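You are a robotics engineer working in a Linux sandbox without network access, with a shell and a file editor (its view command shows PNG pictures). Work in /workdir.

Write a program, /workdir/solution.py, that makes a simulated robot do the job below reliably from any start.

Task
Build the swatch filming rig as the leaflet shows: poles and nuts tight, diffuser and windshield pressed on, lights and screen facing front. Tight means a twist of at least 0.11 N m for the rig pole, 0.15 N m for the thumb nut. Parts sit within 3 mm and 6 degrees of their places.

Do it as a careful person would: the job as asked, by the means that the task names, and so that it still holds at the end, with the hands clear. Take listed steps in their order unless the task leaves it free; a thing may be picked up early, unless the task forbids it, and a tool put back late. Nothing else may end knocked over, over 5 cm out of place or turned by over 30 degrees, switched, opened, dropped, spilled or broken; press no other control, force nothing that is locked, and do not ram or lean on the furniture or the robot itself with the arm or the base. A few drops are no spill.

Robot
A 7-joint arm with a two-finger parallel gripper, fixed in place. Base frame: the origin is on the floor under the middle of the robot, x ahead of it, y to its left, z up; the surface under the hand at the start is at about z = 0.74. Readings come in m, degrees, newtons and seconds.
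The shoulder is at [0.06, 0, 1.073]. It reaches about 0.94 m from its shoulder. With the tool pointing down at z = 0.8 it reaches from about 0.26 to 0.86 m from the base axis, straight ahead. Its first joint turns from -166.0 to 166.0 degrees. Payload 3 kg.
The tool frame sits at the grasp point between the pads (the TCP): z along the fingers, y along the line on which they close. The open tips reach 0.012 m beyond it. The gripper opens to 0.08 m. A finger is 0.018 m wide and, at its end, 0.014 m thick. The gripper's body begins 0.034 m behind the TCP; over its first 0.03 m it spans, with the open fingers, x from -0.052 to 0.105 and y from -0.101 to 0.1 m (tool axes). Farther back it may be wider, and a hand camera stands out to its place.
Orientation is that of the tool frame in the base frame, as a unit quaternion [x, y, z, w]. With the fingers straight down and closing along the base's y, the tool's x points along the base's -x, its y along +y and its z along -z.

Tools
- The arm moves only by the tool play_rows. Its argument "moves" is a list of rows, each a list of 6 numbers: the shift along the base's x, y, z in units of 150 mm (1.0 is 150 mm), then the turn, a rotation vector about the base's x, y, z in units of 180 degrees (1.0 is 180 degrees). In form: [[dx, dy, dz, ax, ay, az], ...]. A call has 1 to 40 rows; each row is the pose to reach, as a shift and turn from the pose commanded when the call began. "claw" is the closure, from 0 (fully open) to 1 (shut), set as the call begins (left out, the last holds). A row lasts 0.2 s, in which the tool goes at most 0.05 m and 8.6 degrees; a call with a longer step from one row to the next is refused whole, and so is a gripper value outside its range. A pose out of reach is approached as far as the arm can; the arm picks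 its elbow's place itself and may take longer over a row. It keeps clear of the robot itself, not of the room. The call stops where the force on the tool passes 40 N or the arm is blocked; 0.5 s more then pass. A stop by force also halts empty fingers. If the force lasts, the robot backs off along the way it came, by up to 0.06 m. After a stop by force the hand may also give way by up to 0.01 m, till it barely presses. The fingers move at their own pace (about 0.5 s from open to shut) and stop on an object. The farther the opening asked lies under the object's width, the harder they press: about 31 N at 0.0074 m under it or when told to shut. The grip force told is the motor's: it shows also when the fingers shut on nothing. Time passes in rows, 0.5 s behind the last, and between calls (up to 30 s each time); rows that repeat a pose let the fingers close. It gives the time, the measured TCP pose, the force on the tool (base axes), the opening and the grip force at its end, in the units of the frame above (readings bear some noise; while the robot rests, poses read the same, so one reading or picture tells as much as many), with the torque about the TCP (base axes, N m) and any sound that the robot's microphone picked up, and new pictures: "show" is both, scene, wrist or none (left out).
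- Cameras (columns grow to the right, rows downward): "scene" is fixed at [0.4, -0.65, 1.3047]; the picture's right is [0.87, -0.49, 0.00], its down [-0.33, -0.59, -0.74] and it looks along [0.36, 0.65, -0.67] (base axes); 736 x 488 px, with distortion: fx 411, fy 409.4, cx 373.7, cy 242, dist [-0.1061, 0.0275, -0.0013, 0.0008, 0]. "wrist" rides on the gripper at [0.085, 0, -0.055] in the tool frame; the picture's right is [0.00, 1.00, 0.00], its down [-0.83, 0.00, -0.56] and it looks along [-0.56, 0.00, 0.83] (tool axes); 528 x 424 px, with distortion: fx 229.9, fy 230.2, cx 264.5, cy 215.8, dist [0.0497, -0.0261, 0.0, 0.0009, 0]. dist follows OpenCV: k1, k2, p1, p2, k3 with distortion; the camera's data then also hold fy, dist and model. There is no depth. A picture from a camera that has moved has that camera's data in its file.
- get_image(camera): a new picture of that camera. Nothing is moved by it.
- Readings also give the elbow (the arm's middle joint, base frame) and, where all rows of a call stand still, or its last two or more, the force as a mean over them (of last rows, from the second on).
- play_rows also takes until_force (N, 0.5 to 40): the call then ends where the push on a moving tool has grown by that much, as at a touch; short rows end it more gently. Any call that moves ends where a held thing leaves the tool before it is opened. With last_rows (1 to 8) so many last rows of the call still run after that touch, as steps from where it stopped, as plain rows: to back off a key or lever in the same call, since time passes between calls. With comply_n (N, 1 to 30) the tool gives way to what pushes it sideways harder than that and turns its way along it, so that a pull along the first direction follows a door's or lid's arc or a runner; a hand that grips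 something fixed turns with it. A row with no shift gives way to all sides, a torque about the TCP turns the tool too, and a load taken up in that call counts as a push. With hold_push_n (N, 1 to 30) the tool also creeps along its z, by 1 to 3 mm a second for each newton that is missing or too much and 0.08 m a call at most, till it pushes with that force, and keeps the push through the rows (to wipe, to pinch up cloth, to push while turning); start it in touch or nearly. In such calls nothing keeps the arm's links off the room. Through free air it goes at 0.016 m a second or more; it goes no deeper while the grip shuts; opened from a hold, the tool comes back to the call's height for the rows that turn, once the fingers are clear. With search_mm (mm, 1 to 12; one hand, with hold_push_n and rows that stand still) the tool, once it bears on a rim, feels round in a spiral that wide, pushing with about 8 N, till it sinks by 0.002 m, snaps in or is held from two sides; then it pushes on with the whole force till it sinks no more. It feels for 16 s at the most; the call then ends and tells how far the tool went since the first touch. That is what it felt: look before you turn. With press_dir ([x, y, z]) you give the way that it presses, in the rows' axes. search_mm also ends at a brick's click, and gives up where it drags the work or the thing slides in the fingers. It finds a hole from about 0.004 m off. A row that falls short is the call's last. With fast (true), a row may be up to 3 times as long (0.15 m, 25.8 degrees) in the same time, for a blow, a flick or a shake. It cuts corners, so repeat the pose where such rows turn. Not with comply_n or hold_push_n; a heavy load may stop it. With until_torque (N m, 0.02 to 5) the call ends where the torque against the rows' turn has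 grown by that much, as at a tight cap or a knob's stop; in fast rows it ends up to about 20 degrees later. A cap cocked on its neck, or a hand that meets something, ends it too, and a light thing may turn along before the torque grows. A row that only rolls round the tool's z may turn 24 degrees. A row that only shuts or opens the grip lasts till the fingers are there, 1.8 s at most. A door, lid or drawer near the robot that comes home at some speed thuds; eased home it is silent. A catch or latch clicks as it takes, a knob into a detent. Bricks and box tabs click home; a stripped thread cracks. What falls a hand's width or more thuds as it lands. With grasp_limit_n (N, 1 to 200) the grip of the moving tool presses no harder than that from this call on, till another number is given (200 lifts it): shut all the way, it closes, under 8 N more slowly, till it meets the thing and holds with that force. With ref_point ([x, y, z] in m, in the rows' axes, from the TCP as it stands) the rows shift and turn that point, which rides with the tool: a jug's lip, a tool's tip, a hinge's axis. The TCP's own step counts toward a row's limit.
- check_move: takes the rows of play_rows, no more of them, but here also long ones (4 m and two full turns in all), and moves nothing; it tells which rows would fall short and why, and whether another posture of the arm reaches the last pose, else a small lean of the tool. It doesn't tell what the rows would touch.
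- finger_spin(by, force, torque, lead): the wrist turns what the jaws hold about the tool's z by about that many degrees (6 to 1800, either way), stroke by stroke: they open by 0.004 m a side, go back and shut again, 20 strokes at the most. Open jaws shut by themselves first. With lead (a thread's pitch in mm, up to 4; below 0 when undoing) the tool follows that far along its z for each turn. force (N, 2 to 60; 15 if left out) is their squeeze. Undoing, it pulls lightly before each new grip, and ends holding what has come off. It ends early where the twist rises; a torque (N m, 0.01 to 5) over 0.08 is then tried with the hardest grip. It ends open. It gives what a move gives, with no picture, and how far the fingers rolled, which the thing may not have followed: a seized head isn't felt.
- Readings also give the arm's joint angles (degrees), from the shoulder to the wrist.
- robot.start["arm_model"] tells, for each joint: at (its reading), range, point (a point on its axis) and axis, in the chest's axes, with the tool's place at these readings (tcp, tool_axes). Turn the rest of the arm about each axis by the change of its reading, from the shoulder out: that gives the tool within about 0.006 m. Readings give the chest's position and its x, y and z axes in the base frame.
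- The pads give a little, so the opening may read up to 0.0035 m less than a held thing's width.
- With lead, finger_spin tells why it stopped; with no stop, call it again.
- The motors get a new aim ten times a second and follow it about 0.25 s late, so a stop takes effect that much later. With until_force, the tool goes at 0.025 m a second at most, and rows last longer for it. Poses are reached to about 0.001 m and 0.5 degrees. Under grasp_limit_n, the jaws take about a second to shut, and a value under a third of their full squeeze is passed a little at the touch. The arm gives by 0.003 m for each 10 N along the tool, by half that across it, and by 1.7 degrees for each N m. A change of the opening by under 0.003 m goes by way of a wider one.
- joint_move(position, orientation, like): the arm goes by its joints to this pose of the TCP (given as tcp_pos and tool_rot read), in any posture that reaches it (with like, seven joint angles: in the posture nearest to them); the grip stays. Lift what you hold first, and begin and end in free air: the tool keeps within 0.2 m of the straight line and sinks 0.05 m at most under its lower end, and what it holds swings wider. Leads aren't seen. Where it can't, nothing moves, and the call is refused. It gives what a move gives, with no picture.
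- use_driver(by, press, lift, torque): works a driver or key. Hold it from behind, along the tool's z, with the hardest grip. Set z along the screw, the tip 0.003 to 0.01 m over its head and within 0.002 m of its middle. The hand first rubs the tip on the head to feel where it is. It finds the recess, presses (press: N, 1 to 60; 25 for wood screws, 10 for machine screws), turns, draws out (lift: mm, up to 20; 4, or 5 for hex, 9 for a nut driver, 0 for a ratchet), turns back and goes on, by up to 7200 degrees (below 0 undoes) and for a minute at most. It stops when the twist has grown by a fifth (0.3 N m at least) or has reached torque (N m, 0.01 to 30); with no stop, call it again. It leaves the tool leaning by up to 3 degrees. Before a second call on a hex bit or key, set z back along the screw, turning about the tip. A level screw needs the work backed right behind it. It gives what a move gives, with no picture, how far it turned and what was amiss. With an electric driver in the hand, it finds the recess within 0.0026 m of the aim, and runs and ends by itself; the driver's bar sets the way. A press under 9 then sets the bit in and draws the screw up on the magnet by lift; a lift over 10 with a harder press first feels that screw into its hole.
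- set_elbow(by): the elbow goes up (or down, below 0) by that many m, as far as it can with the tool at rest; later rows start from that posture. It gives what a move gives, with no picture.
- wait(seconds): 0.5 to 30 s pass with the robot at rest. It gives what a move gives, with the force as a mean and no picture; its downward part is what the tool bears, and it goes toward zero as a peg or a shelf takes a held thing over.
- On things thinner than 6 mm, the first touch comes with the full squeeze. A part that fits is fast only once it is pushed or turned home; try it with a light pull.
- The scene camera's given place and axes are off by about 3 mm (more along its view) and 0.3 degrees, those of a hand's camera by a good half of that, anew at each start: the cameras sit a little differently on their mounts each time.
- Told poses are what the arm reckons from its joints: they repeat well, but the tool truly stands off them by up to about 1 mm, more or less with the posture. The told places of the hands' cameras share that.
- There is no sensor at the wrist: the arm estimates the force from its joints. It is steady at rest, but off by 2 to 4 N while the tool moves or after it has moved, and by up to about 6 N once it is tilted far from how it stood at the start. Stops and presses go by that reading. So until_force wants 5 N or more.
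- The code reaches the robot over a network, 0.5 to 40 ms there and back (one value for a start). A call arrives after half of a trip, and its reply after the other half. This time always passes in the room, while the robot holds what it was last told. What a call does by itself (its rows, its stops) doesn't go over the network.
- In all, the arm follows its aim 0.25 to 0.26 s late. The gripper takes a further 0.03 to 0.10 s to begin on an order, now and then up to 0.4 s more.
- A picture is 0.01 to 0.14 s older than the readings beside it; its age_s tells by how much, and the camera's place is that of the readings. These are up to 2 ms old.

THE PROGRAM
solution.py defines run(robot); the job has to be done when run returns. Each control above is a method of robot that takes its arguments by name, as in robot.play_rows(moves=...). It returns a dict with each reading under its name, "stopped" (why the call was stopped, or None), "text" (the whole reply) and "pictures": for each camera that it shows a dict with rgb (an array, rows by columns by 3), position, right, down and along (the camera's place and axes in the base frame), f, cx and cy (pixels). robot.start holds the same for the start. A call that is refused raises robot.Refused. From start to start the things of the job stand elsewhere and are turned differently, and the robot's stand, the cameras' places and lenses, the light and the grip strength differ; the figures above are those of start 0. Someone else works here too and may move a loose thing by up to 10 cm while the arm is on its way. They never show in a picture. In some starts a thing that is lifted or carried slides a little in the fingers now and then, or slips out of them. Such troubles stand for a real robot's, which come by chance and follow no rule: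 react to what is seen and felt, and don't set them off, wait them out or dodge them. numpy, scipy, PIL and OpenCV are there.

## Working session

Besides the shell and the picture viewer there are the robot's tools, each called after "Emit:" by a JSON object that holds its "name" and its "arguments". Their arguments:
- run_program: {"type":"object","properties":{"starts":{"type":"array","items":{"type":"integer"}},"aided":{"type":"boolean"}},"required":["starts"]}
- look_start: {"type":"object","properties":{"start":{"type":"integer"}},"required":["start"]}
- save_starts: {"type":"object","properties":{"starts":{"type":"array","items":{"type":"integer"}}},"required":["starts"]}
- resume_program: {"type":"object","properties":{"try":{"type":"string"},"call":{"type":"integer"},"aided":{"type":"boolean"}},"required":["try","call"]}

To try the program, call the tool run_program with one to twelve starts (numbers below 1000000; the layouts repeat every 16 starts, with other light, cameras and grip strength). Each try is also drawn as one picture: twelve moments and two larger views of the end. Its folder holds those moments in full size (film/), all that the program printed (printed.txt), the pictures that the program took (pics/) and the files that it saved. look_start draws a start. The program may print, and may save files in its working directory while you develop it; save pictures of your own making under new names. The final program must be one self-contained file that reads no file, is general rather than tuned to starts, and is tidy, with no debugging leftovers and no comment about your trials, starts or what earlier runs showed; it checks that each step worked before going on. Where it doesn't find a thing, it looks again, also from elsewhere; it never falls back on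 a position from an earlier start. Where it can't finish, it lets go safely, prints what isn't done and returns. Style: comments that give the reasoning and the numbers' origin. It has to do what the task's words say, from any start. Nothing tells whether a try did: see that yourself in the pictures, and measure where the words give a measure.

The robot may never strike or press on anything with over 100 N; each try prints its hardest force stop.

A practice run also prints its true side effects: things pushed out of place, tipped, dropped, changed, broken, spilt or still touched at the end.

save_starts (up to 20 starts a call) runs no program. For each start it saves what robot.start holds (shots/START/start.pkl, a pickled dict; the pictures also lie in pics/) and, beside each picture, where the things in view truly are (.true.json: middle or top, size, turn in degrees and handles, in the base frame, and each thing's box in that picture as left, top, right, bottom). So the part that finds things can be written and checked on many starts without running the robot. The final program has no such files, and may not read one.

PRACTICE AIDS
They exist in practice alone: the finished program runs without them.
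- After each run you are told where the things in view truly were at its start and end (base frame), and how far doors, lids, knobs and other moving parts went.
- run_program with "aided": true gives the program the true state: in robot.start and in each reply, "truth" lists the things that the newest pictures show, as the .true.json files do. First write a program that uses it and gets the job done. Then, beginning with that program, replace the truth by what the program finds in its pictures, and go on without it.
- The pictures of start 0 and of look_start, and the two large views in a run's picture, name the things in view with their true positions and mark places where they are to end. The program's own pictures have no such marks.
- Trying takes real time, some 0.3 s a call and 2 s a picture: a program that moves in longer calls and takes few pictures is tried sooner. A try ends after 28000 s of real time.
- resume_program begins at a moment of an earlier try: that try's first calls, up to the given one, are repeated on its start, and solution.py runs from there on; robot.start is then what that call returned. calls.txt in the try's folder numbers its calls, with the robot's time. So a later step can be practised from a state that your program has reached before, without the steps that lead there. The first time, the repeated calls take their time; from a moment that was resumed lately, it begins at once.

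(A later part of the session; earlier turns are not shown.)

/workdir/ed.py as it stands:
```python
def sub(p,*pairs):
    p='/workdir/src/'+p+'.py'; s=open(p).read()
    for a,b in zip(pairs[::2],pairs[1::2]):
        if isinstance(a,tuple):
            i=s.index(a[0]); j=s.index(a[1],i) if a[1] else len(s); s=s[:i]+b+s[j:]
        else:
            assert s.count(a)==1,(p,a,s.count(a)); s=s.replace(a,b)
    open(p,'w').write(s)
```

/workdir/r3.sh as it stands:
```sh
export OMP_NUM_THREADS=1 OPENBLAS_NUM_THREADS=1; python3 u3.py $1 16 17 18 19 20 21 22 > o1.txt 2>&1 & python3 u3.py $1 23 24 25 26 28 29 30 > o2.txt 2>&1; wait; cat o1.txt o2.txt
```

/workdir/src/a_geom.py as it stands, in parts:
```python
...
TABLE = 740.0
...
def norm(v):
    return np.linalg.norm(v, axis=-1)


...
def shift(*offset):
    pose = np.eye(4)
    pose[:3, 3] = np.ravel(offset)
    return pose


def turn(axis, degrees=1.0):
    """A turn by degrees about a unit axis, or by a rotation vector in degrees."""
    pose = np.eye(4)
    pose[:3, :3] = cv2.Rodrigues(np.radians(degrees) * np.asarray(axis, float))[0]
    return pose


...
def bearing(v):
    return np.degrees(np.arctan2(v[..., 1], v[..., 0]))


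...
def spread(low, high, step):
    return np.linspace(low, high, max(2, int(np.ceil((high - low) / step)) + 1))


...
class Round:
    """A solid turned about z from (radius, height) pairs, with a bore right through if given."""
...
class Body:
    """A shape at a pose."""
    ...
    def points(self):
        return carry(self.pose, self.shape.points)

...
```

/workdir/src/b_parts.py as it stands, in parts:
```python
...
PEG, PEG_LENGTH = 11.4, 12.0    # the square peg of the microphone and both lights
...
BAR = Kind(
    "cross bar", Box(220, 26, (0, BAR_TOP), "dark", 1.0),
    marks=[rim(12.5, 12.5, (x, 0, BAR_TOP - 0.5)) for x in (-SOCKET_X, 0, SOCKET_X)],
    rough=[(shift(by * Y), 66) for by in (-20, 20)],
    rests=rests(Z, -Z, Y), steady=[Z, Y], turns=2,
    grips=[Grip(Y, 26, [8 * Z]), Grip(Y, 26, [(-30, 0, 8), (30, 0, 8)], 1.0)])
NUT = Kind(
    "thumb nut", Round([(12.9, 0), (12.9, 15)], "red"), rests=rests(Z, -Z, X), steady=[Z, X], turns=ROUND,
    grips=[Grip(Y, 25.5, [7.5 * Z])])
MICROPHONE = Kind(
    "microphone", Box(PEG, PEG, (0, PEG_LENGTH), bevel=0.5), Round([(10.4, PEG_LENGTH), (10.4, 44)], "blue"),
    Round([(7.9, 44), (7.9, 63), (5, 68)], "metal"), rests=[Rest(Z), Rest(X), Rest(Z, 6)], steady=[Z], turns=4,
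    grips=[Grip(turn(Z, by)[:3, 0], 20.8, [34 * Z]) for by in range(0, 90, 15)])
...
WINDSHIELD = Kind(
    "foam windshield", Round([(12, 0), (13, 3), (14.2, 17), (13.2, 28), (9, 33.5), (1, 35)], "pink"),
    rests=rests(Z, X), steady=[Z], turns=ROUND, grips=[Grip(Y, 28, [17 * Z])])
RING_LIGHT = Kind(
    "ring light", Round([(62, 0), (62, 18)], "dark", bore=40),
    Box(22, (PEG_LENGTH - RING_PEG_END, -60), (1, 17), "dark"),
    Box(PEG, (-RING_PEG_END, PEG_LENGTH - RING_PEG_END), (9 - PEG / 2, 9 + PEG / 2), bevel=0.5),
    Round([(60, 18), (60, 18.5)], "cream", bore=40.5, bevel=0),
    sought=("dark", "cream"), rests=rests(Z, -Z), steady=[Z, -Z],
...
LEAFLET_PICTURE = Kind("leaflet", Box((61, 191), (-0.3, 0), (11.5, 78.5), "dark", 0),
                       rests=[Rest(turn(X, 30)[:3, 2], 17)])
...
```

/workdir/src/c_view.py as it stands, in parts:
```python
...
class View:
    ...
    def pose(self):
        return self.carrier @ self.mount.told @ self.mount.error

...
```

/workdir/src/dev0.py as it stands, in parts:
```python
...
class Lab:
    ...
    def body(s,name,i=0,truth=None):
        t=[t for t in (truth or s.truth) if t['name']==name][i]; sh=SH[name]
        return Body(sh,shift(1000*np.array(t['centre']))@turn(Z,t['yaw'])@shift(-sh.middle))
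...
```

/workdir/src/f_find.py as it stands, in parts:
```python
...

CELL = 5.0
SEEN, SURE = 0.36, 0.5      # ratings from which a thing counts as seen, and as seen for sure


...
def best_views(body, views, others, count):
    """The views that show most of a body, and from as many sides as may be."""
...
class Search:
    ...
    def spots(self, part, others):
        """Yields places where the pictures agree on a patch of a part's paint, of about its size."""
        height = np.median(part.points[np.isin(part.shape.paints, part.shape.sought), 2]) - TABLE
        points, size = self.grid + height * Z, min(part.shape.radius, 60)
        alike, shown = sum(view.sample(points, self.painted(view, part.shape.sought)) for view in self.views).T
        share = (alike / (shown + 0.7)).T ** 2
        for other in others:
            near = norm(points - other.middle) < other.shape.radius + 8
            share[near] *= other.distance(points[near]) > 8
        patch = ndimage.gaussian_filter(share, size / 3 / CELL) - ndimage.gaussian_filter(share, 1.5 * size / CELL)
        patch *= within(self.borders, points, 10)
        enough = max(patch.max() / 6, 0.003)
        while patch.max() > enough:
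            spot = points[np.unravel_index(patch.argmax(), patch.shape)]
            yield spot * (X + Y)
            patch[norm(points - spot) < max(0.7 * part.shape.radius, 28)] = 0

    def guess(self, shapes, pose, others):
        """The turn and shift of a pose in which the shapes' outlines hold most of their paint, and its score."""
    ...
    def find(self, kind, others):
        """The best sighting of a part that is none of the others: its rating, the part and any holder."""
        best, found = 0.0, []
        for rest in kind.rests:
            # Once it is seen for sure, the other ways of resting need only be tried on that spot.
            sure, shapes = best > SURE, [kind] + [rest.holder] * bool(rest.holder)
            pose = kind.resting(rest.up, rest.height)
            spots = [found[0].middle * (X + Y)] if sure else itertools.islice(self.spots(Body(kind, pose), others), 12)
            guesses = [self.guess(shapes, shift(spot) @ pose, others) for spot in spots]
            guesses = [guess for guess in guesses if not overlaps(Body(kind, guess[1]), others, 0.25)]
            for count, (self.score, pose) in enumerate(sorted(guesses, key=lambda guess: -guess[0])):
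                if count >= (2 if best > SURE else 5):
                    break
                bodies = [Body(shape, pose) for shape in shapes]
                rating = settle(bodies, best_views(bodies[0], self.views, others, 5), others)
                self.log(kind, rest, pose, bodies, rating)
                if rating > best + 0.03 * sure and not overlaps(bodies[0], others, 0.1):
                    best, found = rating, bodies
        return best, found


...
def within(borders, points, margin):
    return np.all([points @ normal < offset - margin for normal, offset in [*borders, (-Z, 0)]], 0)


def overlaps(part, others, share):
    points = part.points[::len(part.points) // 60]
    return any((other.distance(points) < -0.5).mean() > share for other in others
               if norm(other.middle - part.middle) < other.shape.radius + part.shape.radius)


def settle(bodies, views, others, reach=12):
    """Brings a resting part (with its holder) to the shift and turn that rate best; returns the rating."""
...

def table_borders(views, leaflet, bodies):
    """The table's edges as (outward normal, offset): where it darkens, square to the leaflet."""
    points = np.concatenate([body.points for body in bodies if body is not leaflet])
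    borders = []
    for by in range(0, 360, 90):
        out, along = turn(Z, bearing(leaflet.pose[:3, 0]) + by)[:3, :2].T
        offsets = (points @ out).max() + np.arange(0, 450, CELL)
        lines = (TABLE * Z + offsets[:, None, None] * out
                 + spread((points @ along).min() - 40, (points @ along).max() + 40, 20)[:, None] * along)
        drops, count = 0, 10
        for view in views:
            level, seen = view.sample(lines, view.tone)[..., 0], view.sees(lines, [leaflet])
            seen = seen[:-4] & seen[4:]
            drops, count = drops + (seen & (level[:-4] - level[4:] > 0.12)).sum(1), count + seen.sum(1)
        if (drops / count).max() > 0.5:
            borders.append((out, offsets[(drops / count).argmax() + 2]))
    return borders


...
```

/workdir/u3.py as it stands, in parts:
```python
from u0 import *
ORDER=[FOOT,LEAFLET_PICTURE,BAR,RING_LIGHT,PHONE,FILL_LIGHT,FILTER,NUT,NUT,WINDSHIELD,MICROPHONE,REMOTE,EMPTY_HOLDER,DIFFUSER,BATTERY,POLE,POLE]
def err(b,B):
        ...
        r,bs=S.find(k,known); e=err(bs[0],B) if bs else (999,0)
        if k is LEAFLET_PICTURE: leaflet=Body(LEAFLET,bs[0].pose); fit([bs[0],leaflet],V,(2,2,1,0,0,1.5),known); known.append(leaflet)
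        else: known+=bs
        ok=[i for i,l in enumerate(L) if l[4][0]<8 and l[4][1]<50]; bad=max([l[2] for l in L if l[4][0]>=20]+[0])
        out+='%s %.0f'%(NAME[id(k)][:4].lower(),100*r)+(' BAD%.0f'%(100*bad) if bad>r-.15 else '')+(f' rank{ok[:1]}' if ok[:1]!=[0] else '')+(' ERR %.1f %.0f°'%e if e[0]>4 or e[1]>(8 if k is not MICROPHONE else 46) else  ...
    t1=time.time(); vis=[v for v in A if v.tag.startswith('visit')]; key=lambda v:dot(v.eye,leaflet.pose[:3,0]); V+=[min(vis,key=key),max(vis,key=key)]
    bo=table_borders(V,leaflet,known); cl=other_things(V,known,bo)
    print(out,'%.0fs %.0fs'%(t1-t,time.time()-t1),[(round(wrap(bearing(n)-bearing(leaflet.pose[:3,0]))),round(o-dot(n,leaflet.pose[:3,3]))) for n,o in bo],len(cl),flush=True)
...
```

View /workdir/pics/a.png

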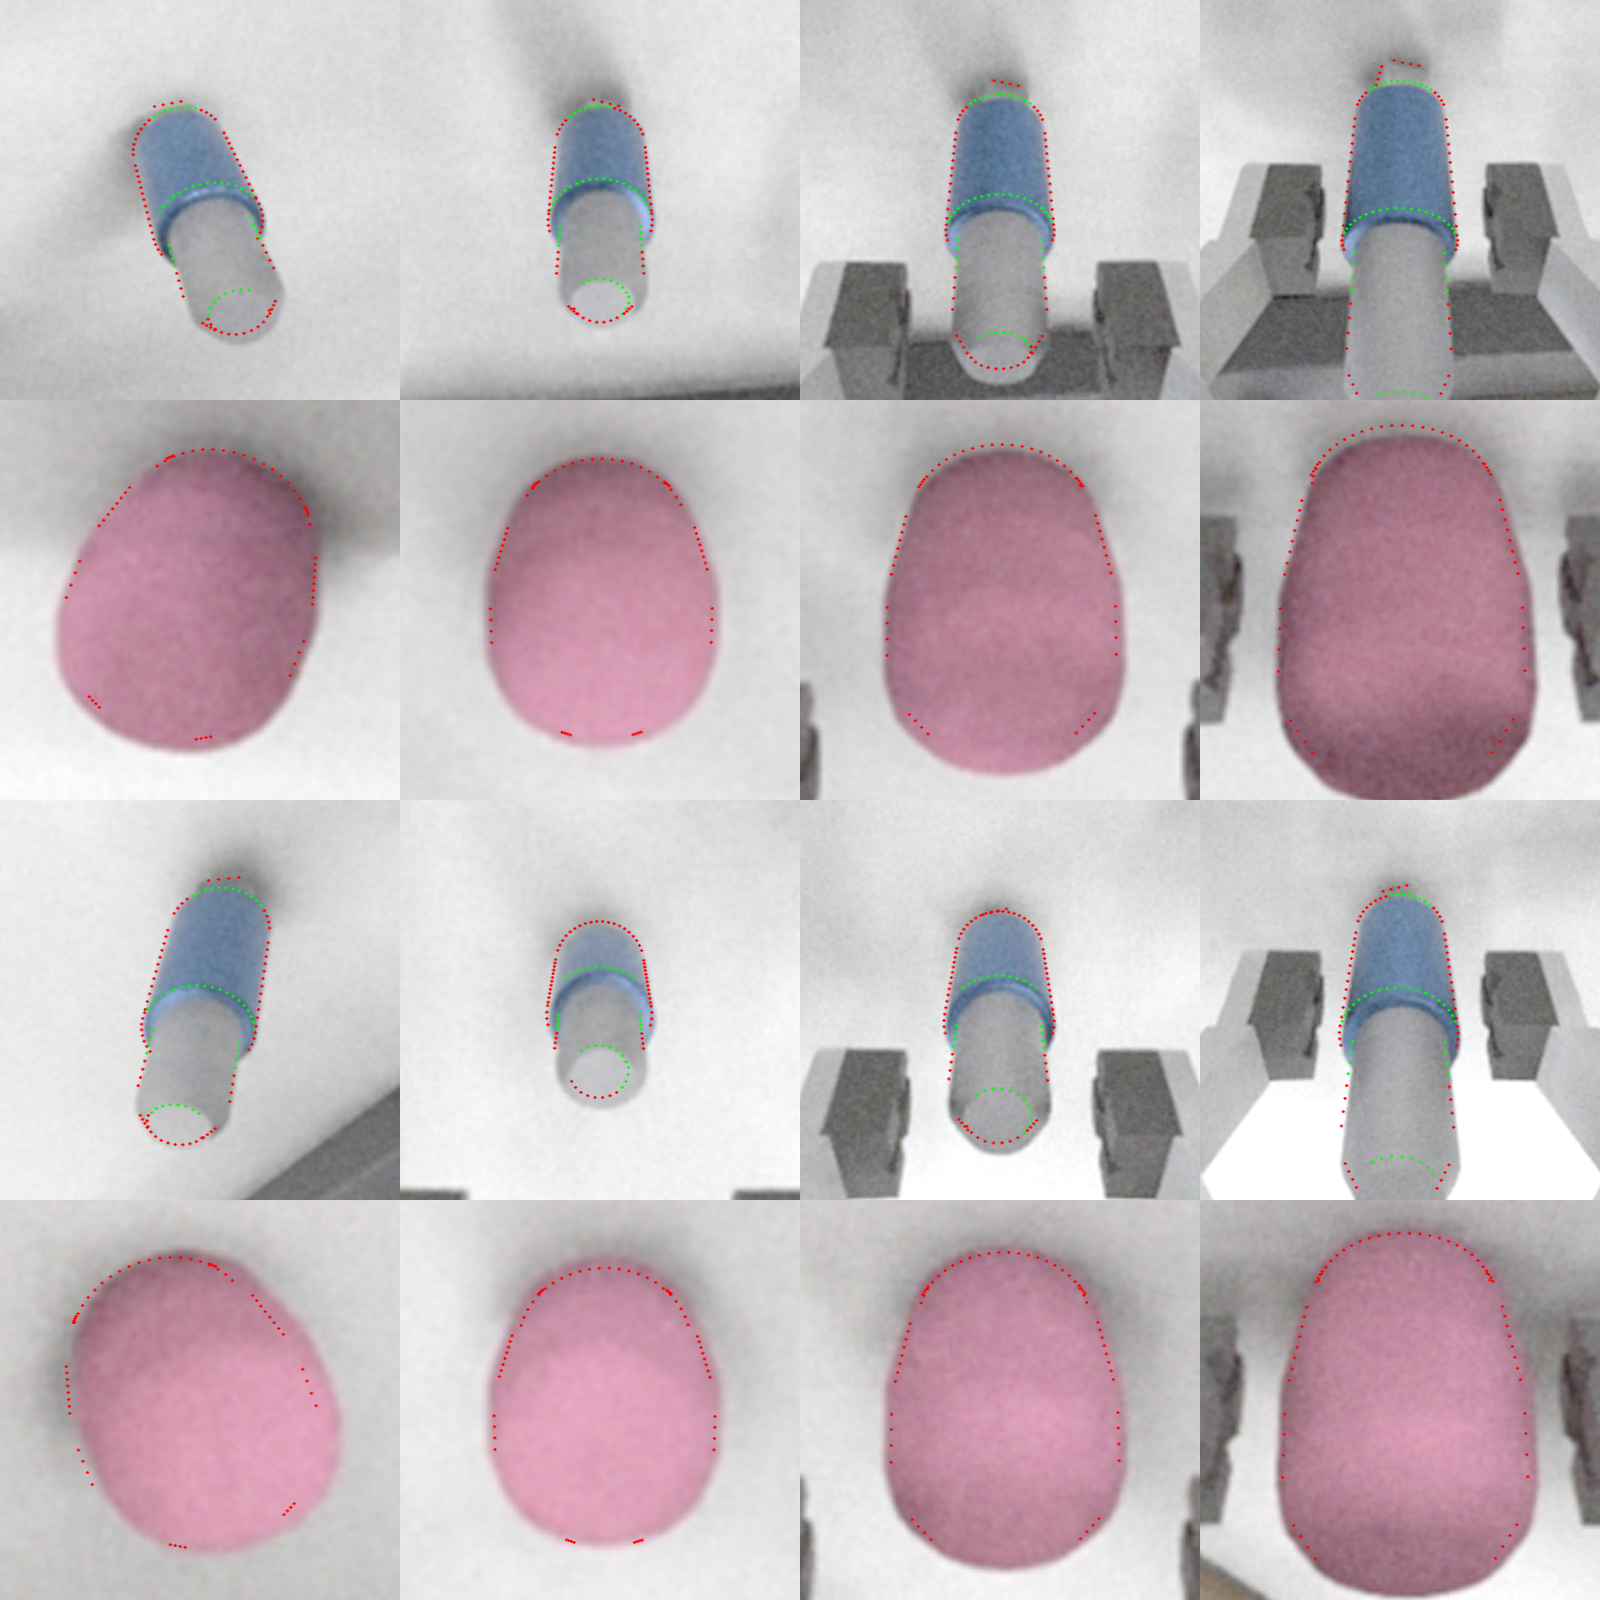

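```bash
cd /workdir; python3 - <<'E'
from ed import sub
sub('b_parts','Round([(12.9, 0), (12.9, 15)], "red")','Round([(12.7, 0), (12.7, 15.8)], "red", bevel=1.0)',
'Round([(12, 0), (13, 3), (14.2, 17), (13.2, 28), (9, 33.5), (1, 35)], "pink")','Round([(12, 0), (14.1, 3), (14.6, 17), (14.2, 28.5), (11, 33.7), (1, 35.5)], "pink")',
'''Round([(10.4, PEG_LENGTH), (10.4, 44)], "blue"),
    Round([(7.9, 44), (7.9, 63), (5, 68)], "metal")''','''Round([(10.4, PEG_LENGTH), (10.4, 45)], "blue", bevel=1.2),
    Round([(7.9, 45), (7.9, 64), (5.5, 69)], "metal")''')
sub('f_find',('    points = np.concatenate([body.points for body in bodies if body is not leaflet])','        drops, count'),'''    borders = []
    for by in range(0, 360, 90):
        out, along = turn(Z, bearing(leaflet.pose[:3, 0]) + by)[:3, :2].T
        offsets = max((body.points @ out).max() for body in (foot, leaflet)) + np.arange(0, 500, CELL)
        sideways = foot.middle @ along + spread(-500, 500, 20)
        lines = TABLE * Z + offsets[:, None, None] * out + sideways[:, None] * along
''','table_borders(views, leaflet, bodies)','table_borders(views, leaflet, foot)','(drops / count).max() > 0.5:','(drops / count).max() > 0.3:',
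'borders.append((out, offsets[(drops / count).argmax() + 2]))','borders.append((out, offsets[(drops / count).argmax() + 2]))\n        print(by, (drops / count).max().round(2), end=" ")',
'''        patch *= within(self.borders, points, 10)
''','''        patch *= allowed
''','''        share = (alike / (shown + 0.7)).T ** 2
''','''        allowed = within(self.borders, points, 10) & (norm(points[..., :2]) > STAND)
        share = (alike / (shown + 0.7)).T ** 2 * allowed
''','CELL = 5.0\n','CELL = 5.0\nSTAND = 270.0               # how far the robot\'s own dark stand reaches\n',
('            spots = [found[0].middle','        return best, found'),'''            spots = [found[0].middle * (X + Y)] if sure else itertools.islice(self.spots(Body(kind, pose), others), 30)
            for some in itertools.batched(spots, 10):
                guesses = [self.guess(shapes, shift(spot) @ pose, others) for spot in some]
                guesses = [guess for guess in guesses if not overlaps(Body(kind, guess[1]), others, 0.25)]
                for self.score, guess in sorted(guesses, key=lambda guess: -guess[0])[:2]:
                    bodies = [Body(shape, guess) for shape in shapes]
                    rating = settle(bodies, best_views(bodies[0], self.views, others, 5), others)
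                    self.log(kind, rest, guess, bodies, rating)
                    if rating > best + 0.03 * sure and not overlaps(bodies[0], others, 0.1):
                        best, found = rating, bodies
                if best > SURE:
                    break
''')
s=open('u3.py').read().replace("known.append(leaflet)","known.append(leaflet); bo=S.borders=table_borders(V,leaflet,known[0])").replace("bo=table_borders(V,leaflet,known); ","").replace("FOOT,LEAFLET_PICTURE,BAR,RING_LIGHT,","FOOT,RING_LIGHT,BAR,LEAFLET_PICTURE,").replace("ERR %.1f %.0f°'%e","ERR %.1f %.0f°'%e+str([('%.2f'%l[1],'%.2f'%l[2],round(l[4][0])) for l in L][:6]).replace(\"'\",'')*(e[0]>8)")
open('u3.py','w').write(s)
E
sh r3.sh x
```

```text
0 0.24 90 0.62 180 0.68 270 0.82 16: foot 76 flip5, ring 65, bar 71, leaf 74, phon 56, fill 59 rank[4], filt 51, nut 77, nut 75, wind 73, micr 70, remo 57, empt 55, diff 69 rank[2], batt 48 BAD37, pole 78, pole 75,  39s 2s [(90, 205), (-180, 505), (-90, 582)] 5850
Traceback (most recent call last):
  File "/workdir/u3.py", line 18, in <module>
    out+='%s %.0f'%(NAME[id(k)][:4].lower(),100*r)+(' BAD%.0f'%(100*bad) if bad>r-.15 else '')+(f' rank{ok[:1]}' if ok[:1]!=[0] else '')+(' ERR %.1f %.0f°'%e+str([('%.2f'%l[1],'%.2f'%l[2],round(l[4][0])) for l in L][:6]).replace("'",'')*(e[0]>8) if e[0]>4 or e[1]>(8 if k is not MICROPHONE else 46) else '')+(' flip%.0f'%(100*np.ptp(bs[0].options)) if bs and k in(FOOT,PHONE,FILL_LIGHT) and np.ptp(bs[0].options)<.1 else '')+', '
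                                                                                                                                                              ~~~~~~~~~~~~~~~~~~~~~~~~~~~~~~~~~~~~~~~~~~~~~~~~~~~~~~~~~~~~~~~~~~~~~~~~~~~~~~^^~~~~~~~
TypeError: can't multiply sequence by non-int of type 'numpy.bool'
0 0.27 90 0.8 180 0.74 270 0.95 Traceback (most recent call last):
  File "/workdir/u3.py", line 18, in <module>
    out+='%s %.0f'%(NAME[id(k)][:4].lower(),100*r)+(' BAD%.0f'%(100*bad) if bad>r-.15 else '')+(f' rank{ok[:1]}' if ok[:1]!=[0] else '')+(' ERR %.1f %.0f°'%e+str([('%.2f'%l[1],'%.2f'%l[2],round(l[4][0])) for l in L][:6]).replace("'",'')*(e[0]>8) if e[0]>4 or e[1]>(8 if k is not MICROPHONE else 46) else '')+(' flip%.0f'%(100*np.ptp(bs[0].options)) if bs and k in(FOOT,PHONE,FILL_LIGHT) and np.ptp(bs[0].options)<.1 else '')+', '
                                                                                                                                                              ~~~~~~~~~~~~~~~~~~~~~~~~~~~~~~~~~~~~~~~~~~~~~~~~~~~~~~~~~~~~~~~~~~~~~~~~~~~~~~^^~~~~~~~
TypeError: can't multiply sequence by non-int of type 'numpy.bool'
```

```bash
cd /workdir && ls && wc -l src/*.py && cat mk1.sh r3.sh
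```

```text
devlib.py
ed.py
last.sh
lf.py
lf2.py
lg.sh
mk0.sh
mk1.sh
mont.py
o1.txt
o2.txt
p6.sh
pics
r3.sh
runs
sh.py
shots
solution.py
src
start0
t1.py
t2.py
t3.py
t4.py
t5.py
t6.py
t7.py
t8.py
t9.py
tab.py
u0.py
u1.py
u2.py
u3.py
u4.py
u5.py
u6.py
worlds.pkl
worlds2.pkl
  328 src/a_geom.py
  130 src/b_parts.py
   42 src/base0.py
  196 src/c_view.py
  195 src/d_arm.py
   43 src/dev0.py
   84 src/dev1.py
  243 src/e_plan.py
  197 src/f_find.py
  202 src/g_build.py
 1660 total
cat src/a_geom.py src/b_parts.py src/c_view.py src/d_arm.py src/e_plan.py src/g_build.py src/dev1.py - > solution.py
export OMP_NUM_THREADS=1 OPENBLAS_NUM_THREADS=1; python3 u3.py $1 16 17 18 19 20 21 22 > o1.txt 2>&1 & python3 u3.py $1 23 24 25 26 28 29 30 > o2.txt 2>&1; wait; cat o1.txt o2.txt
```

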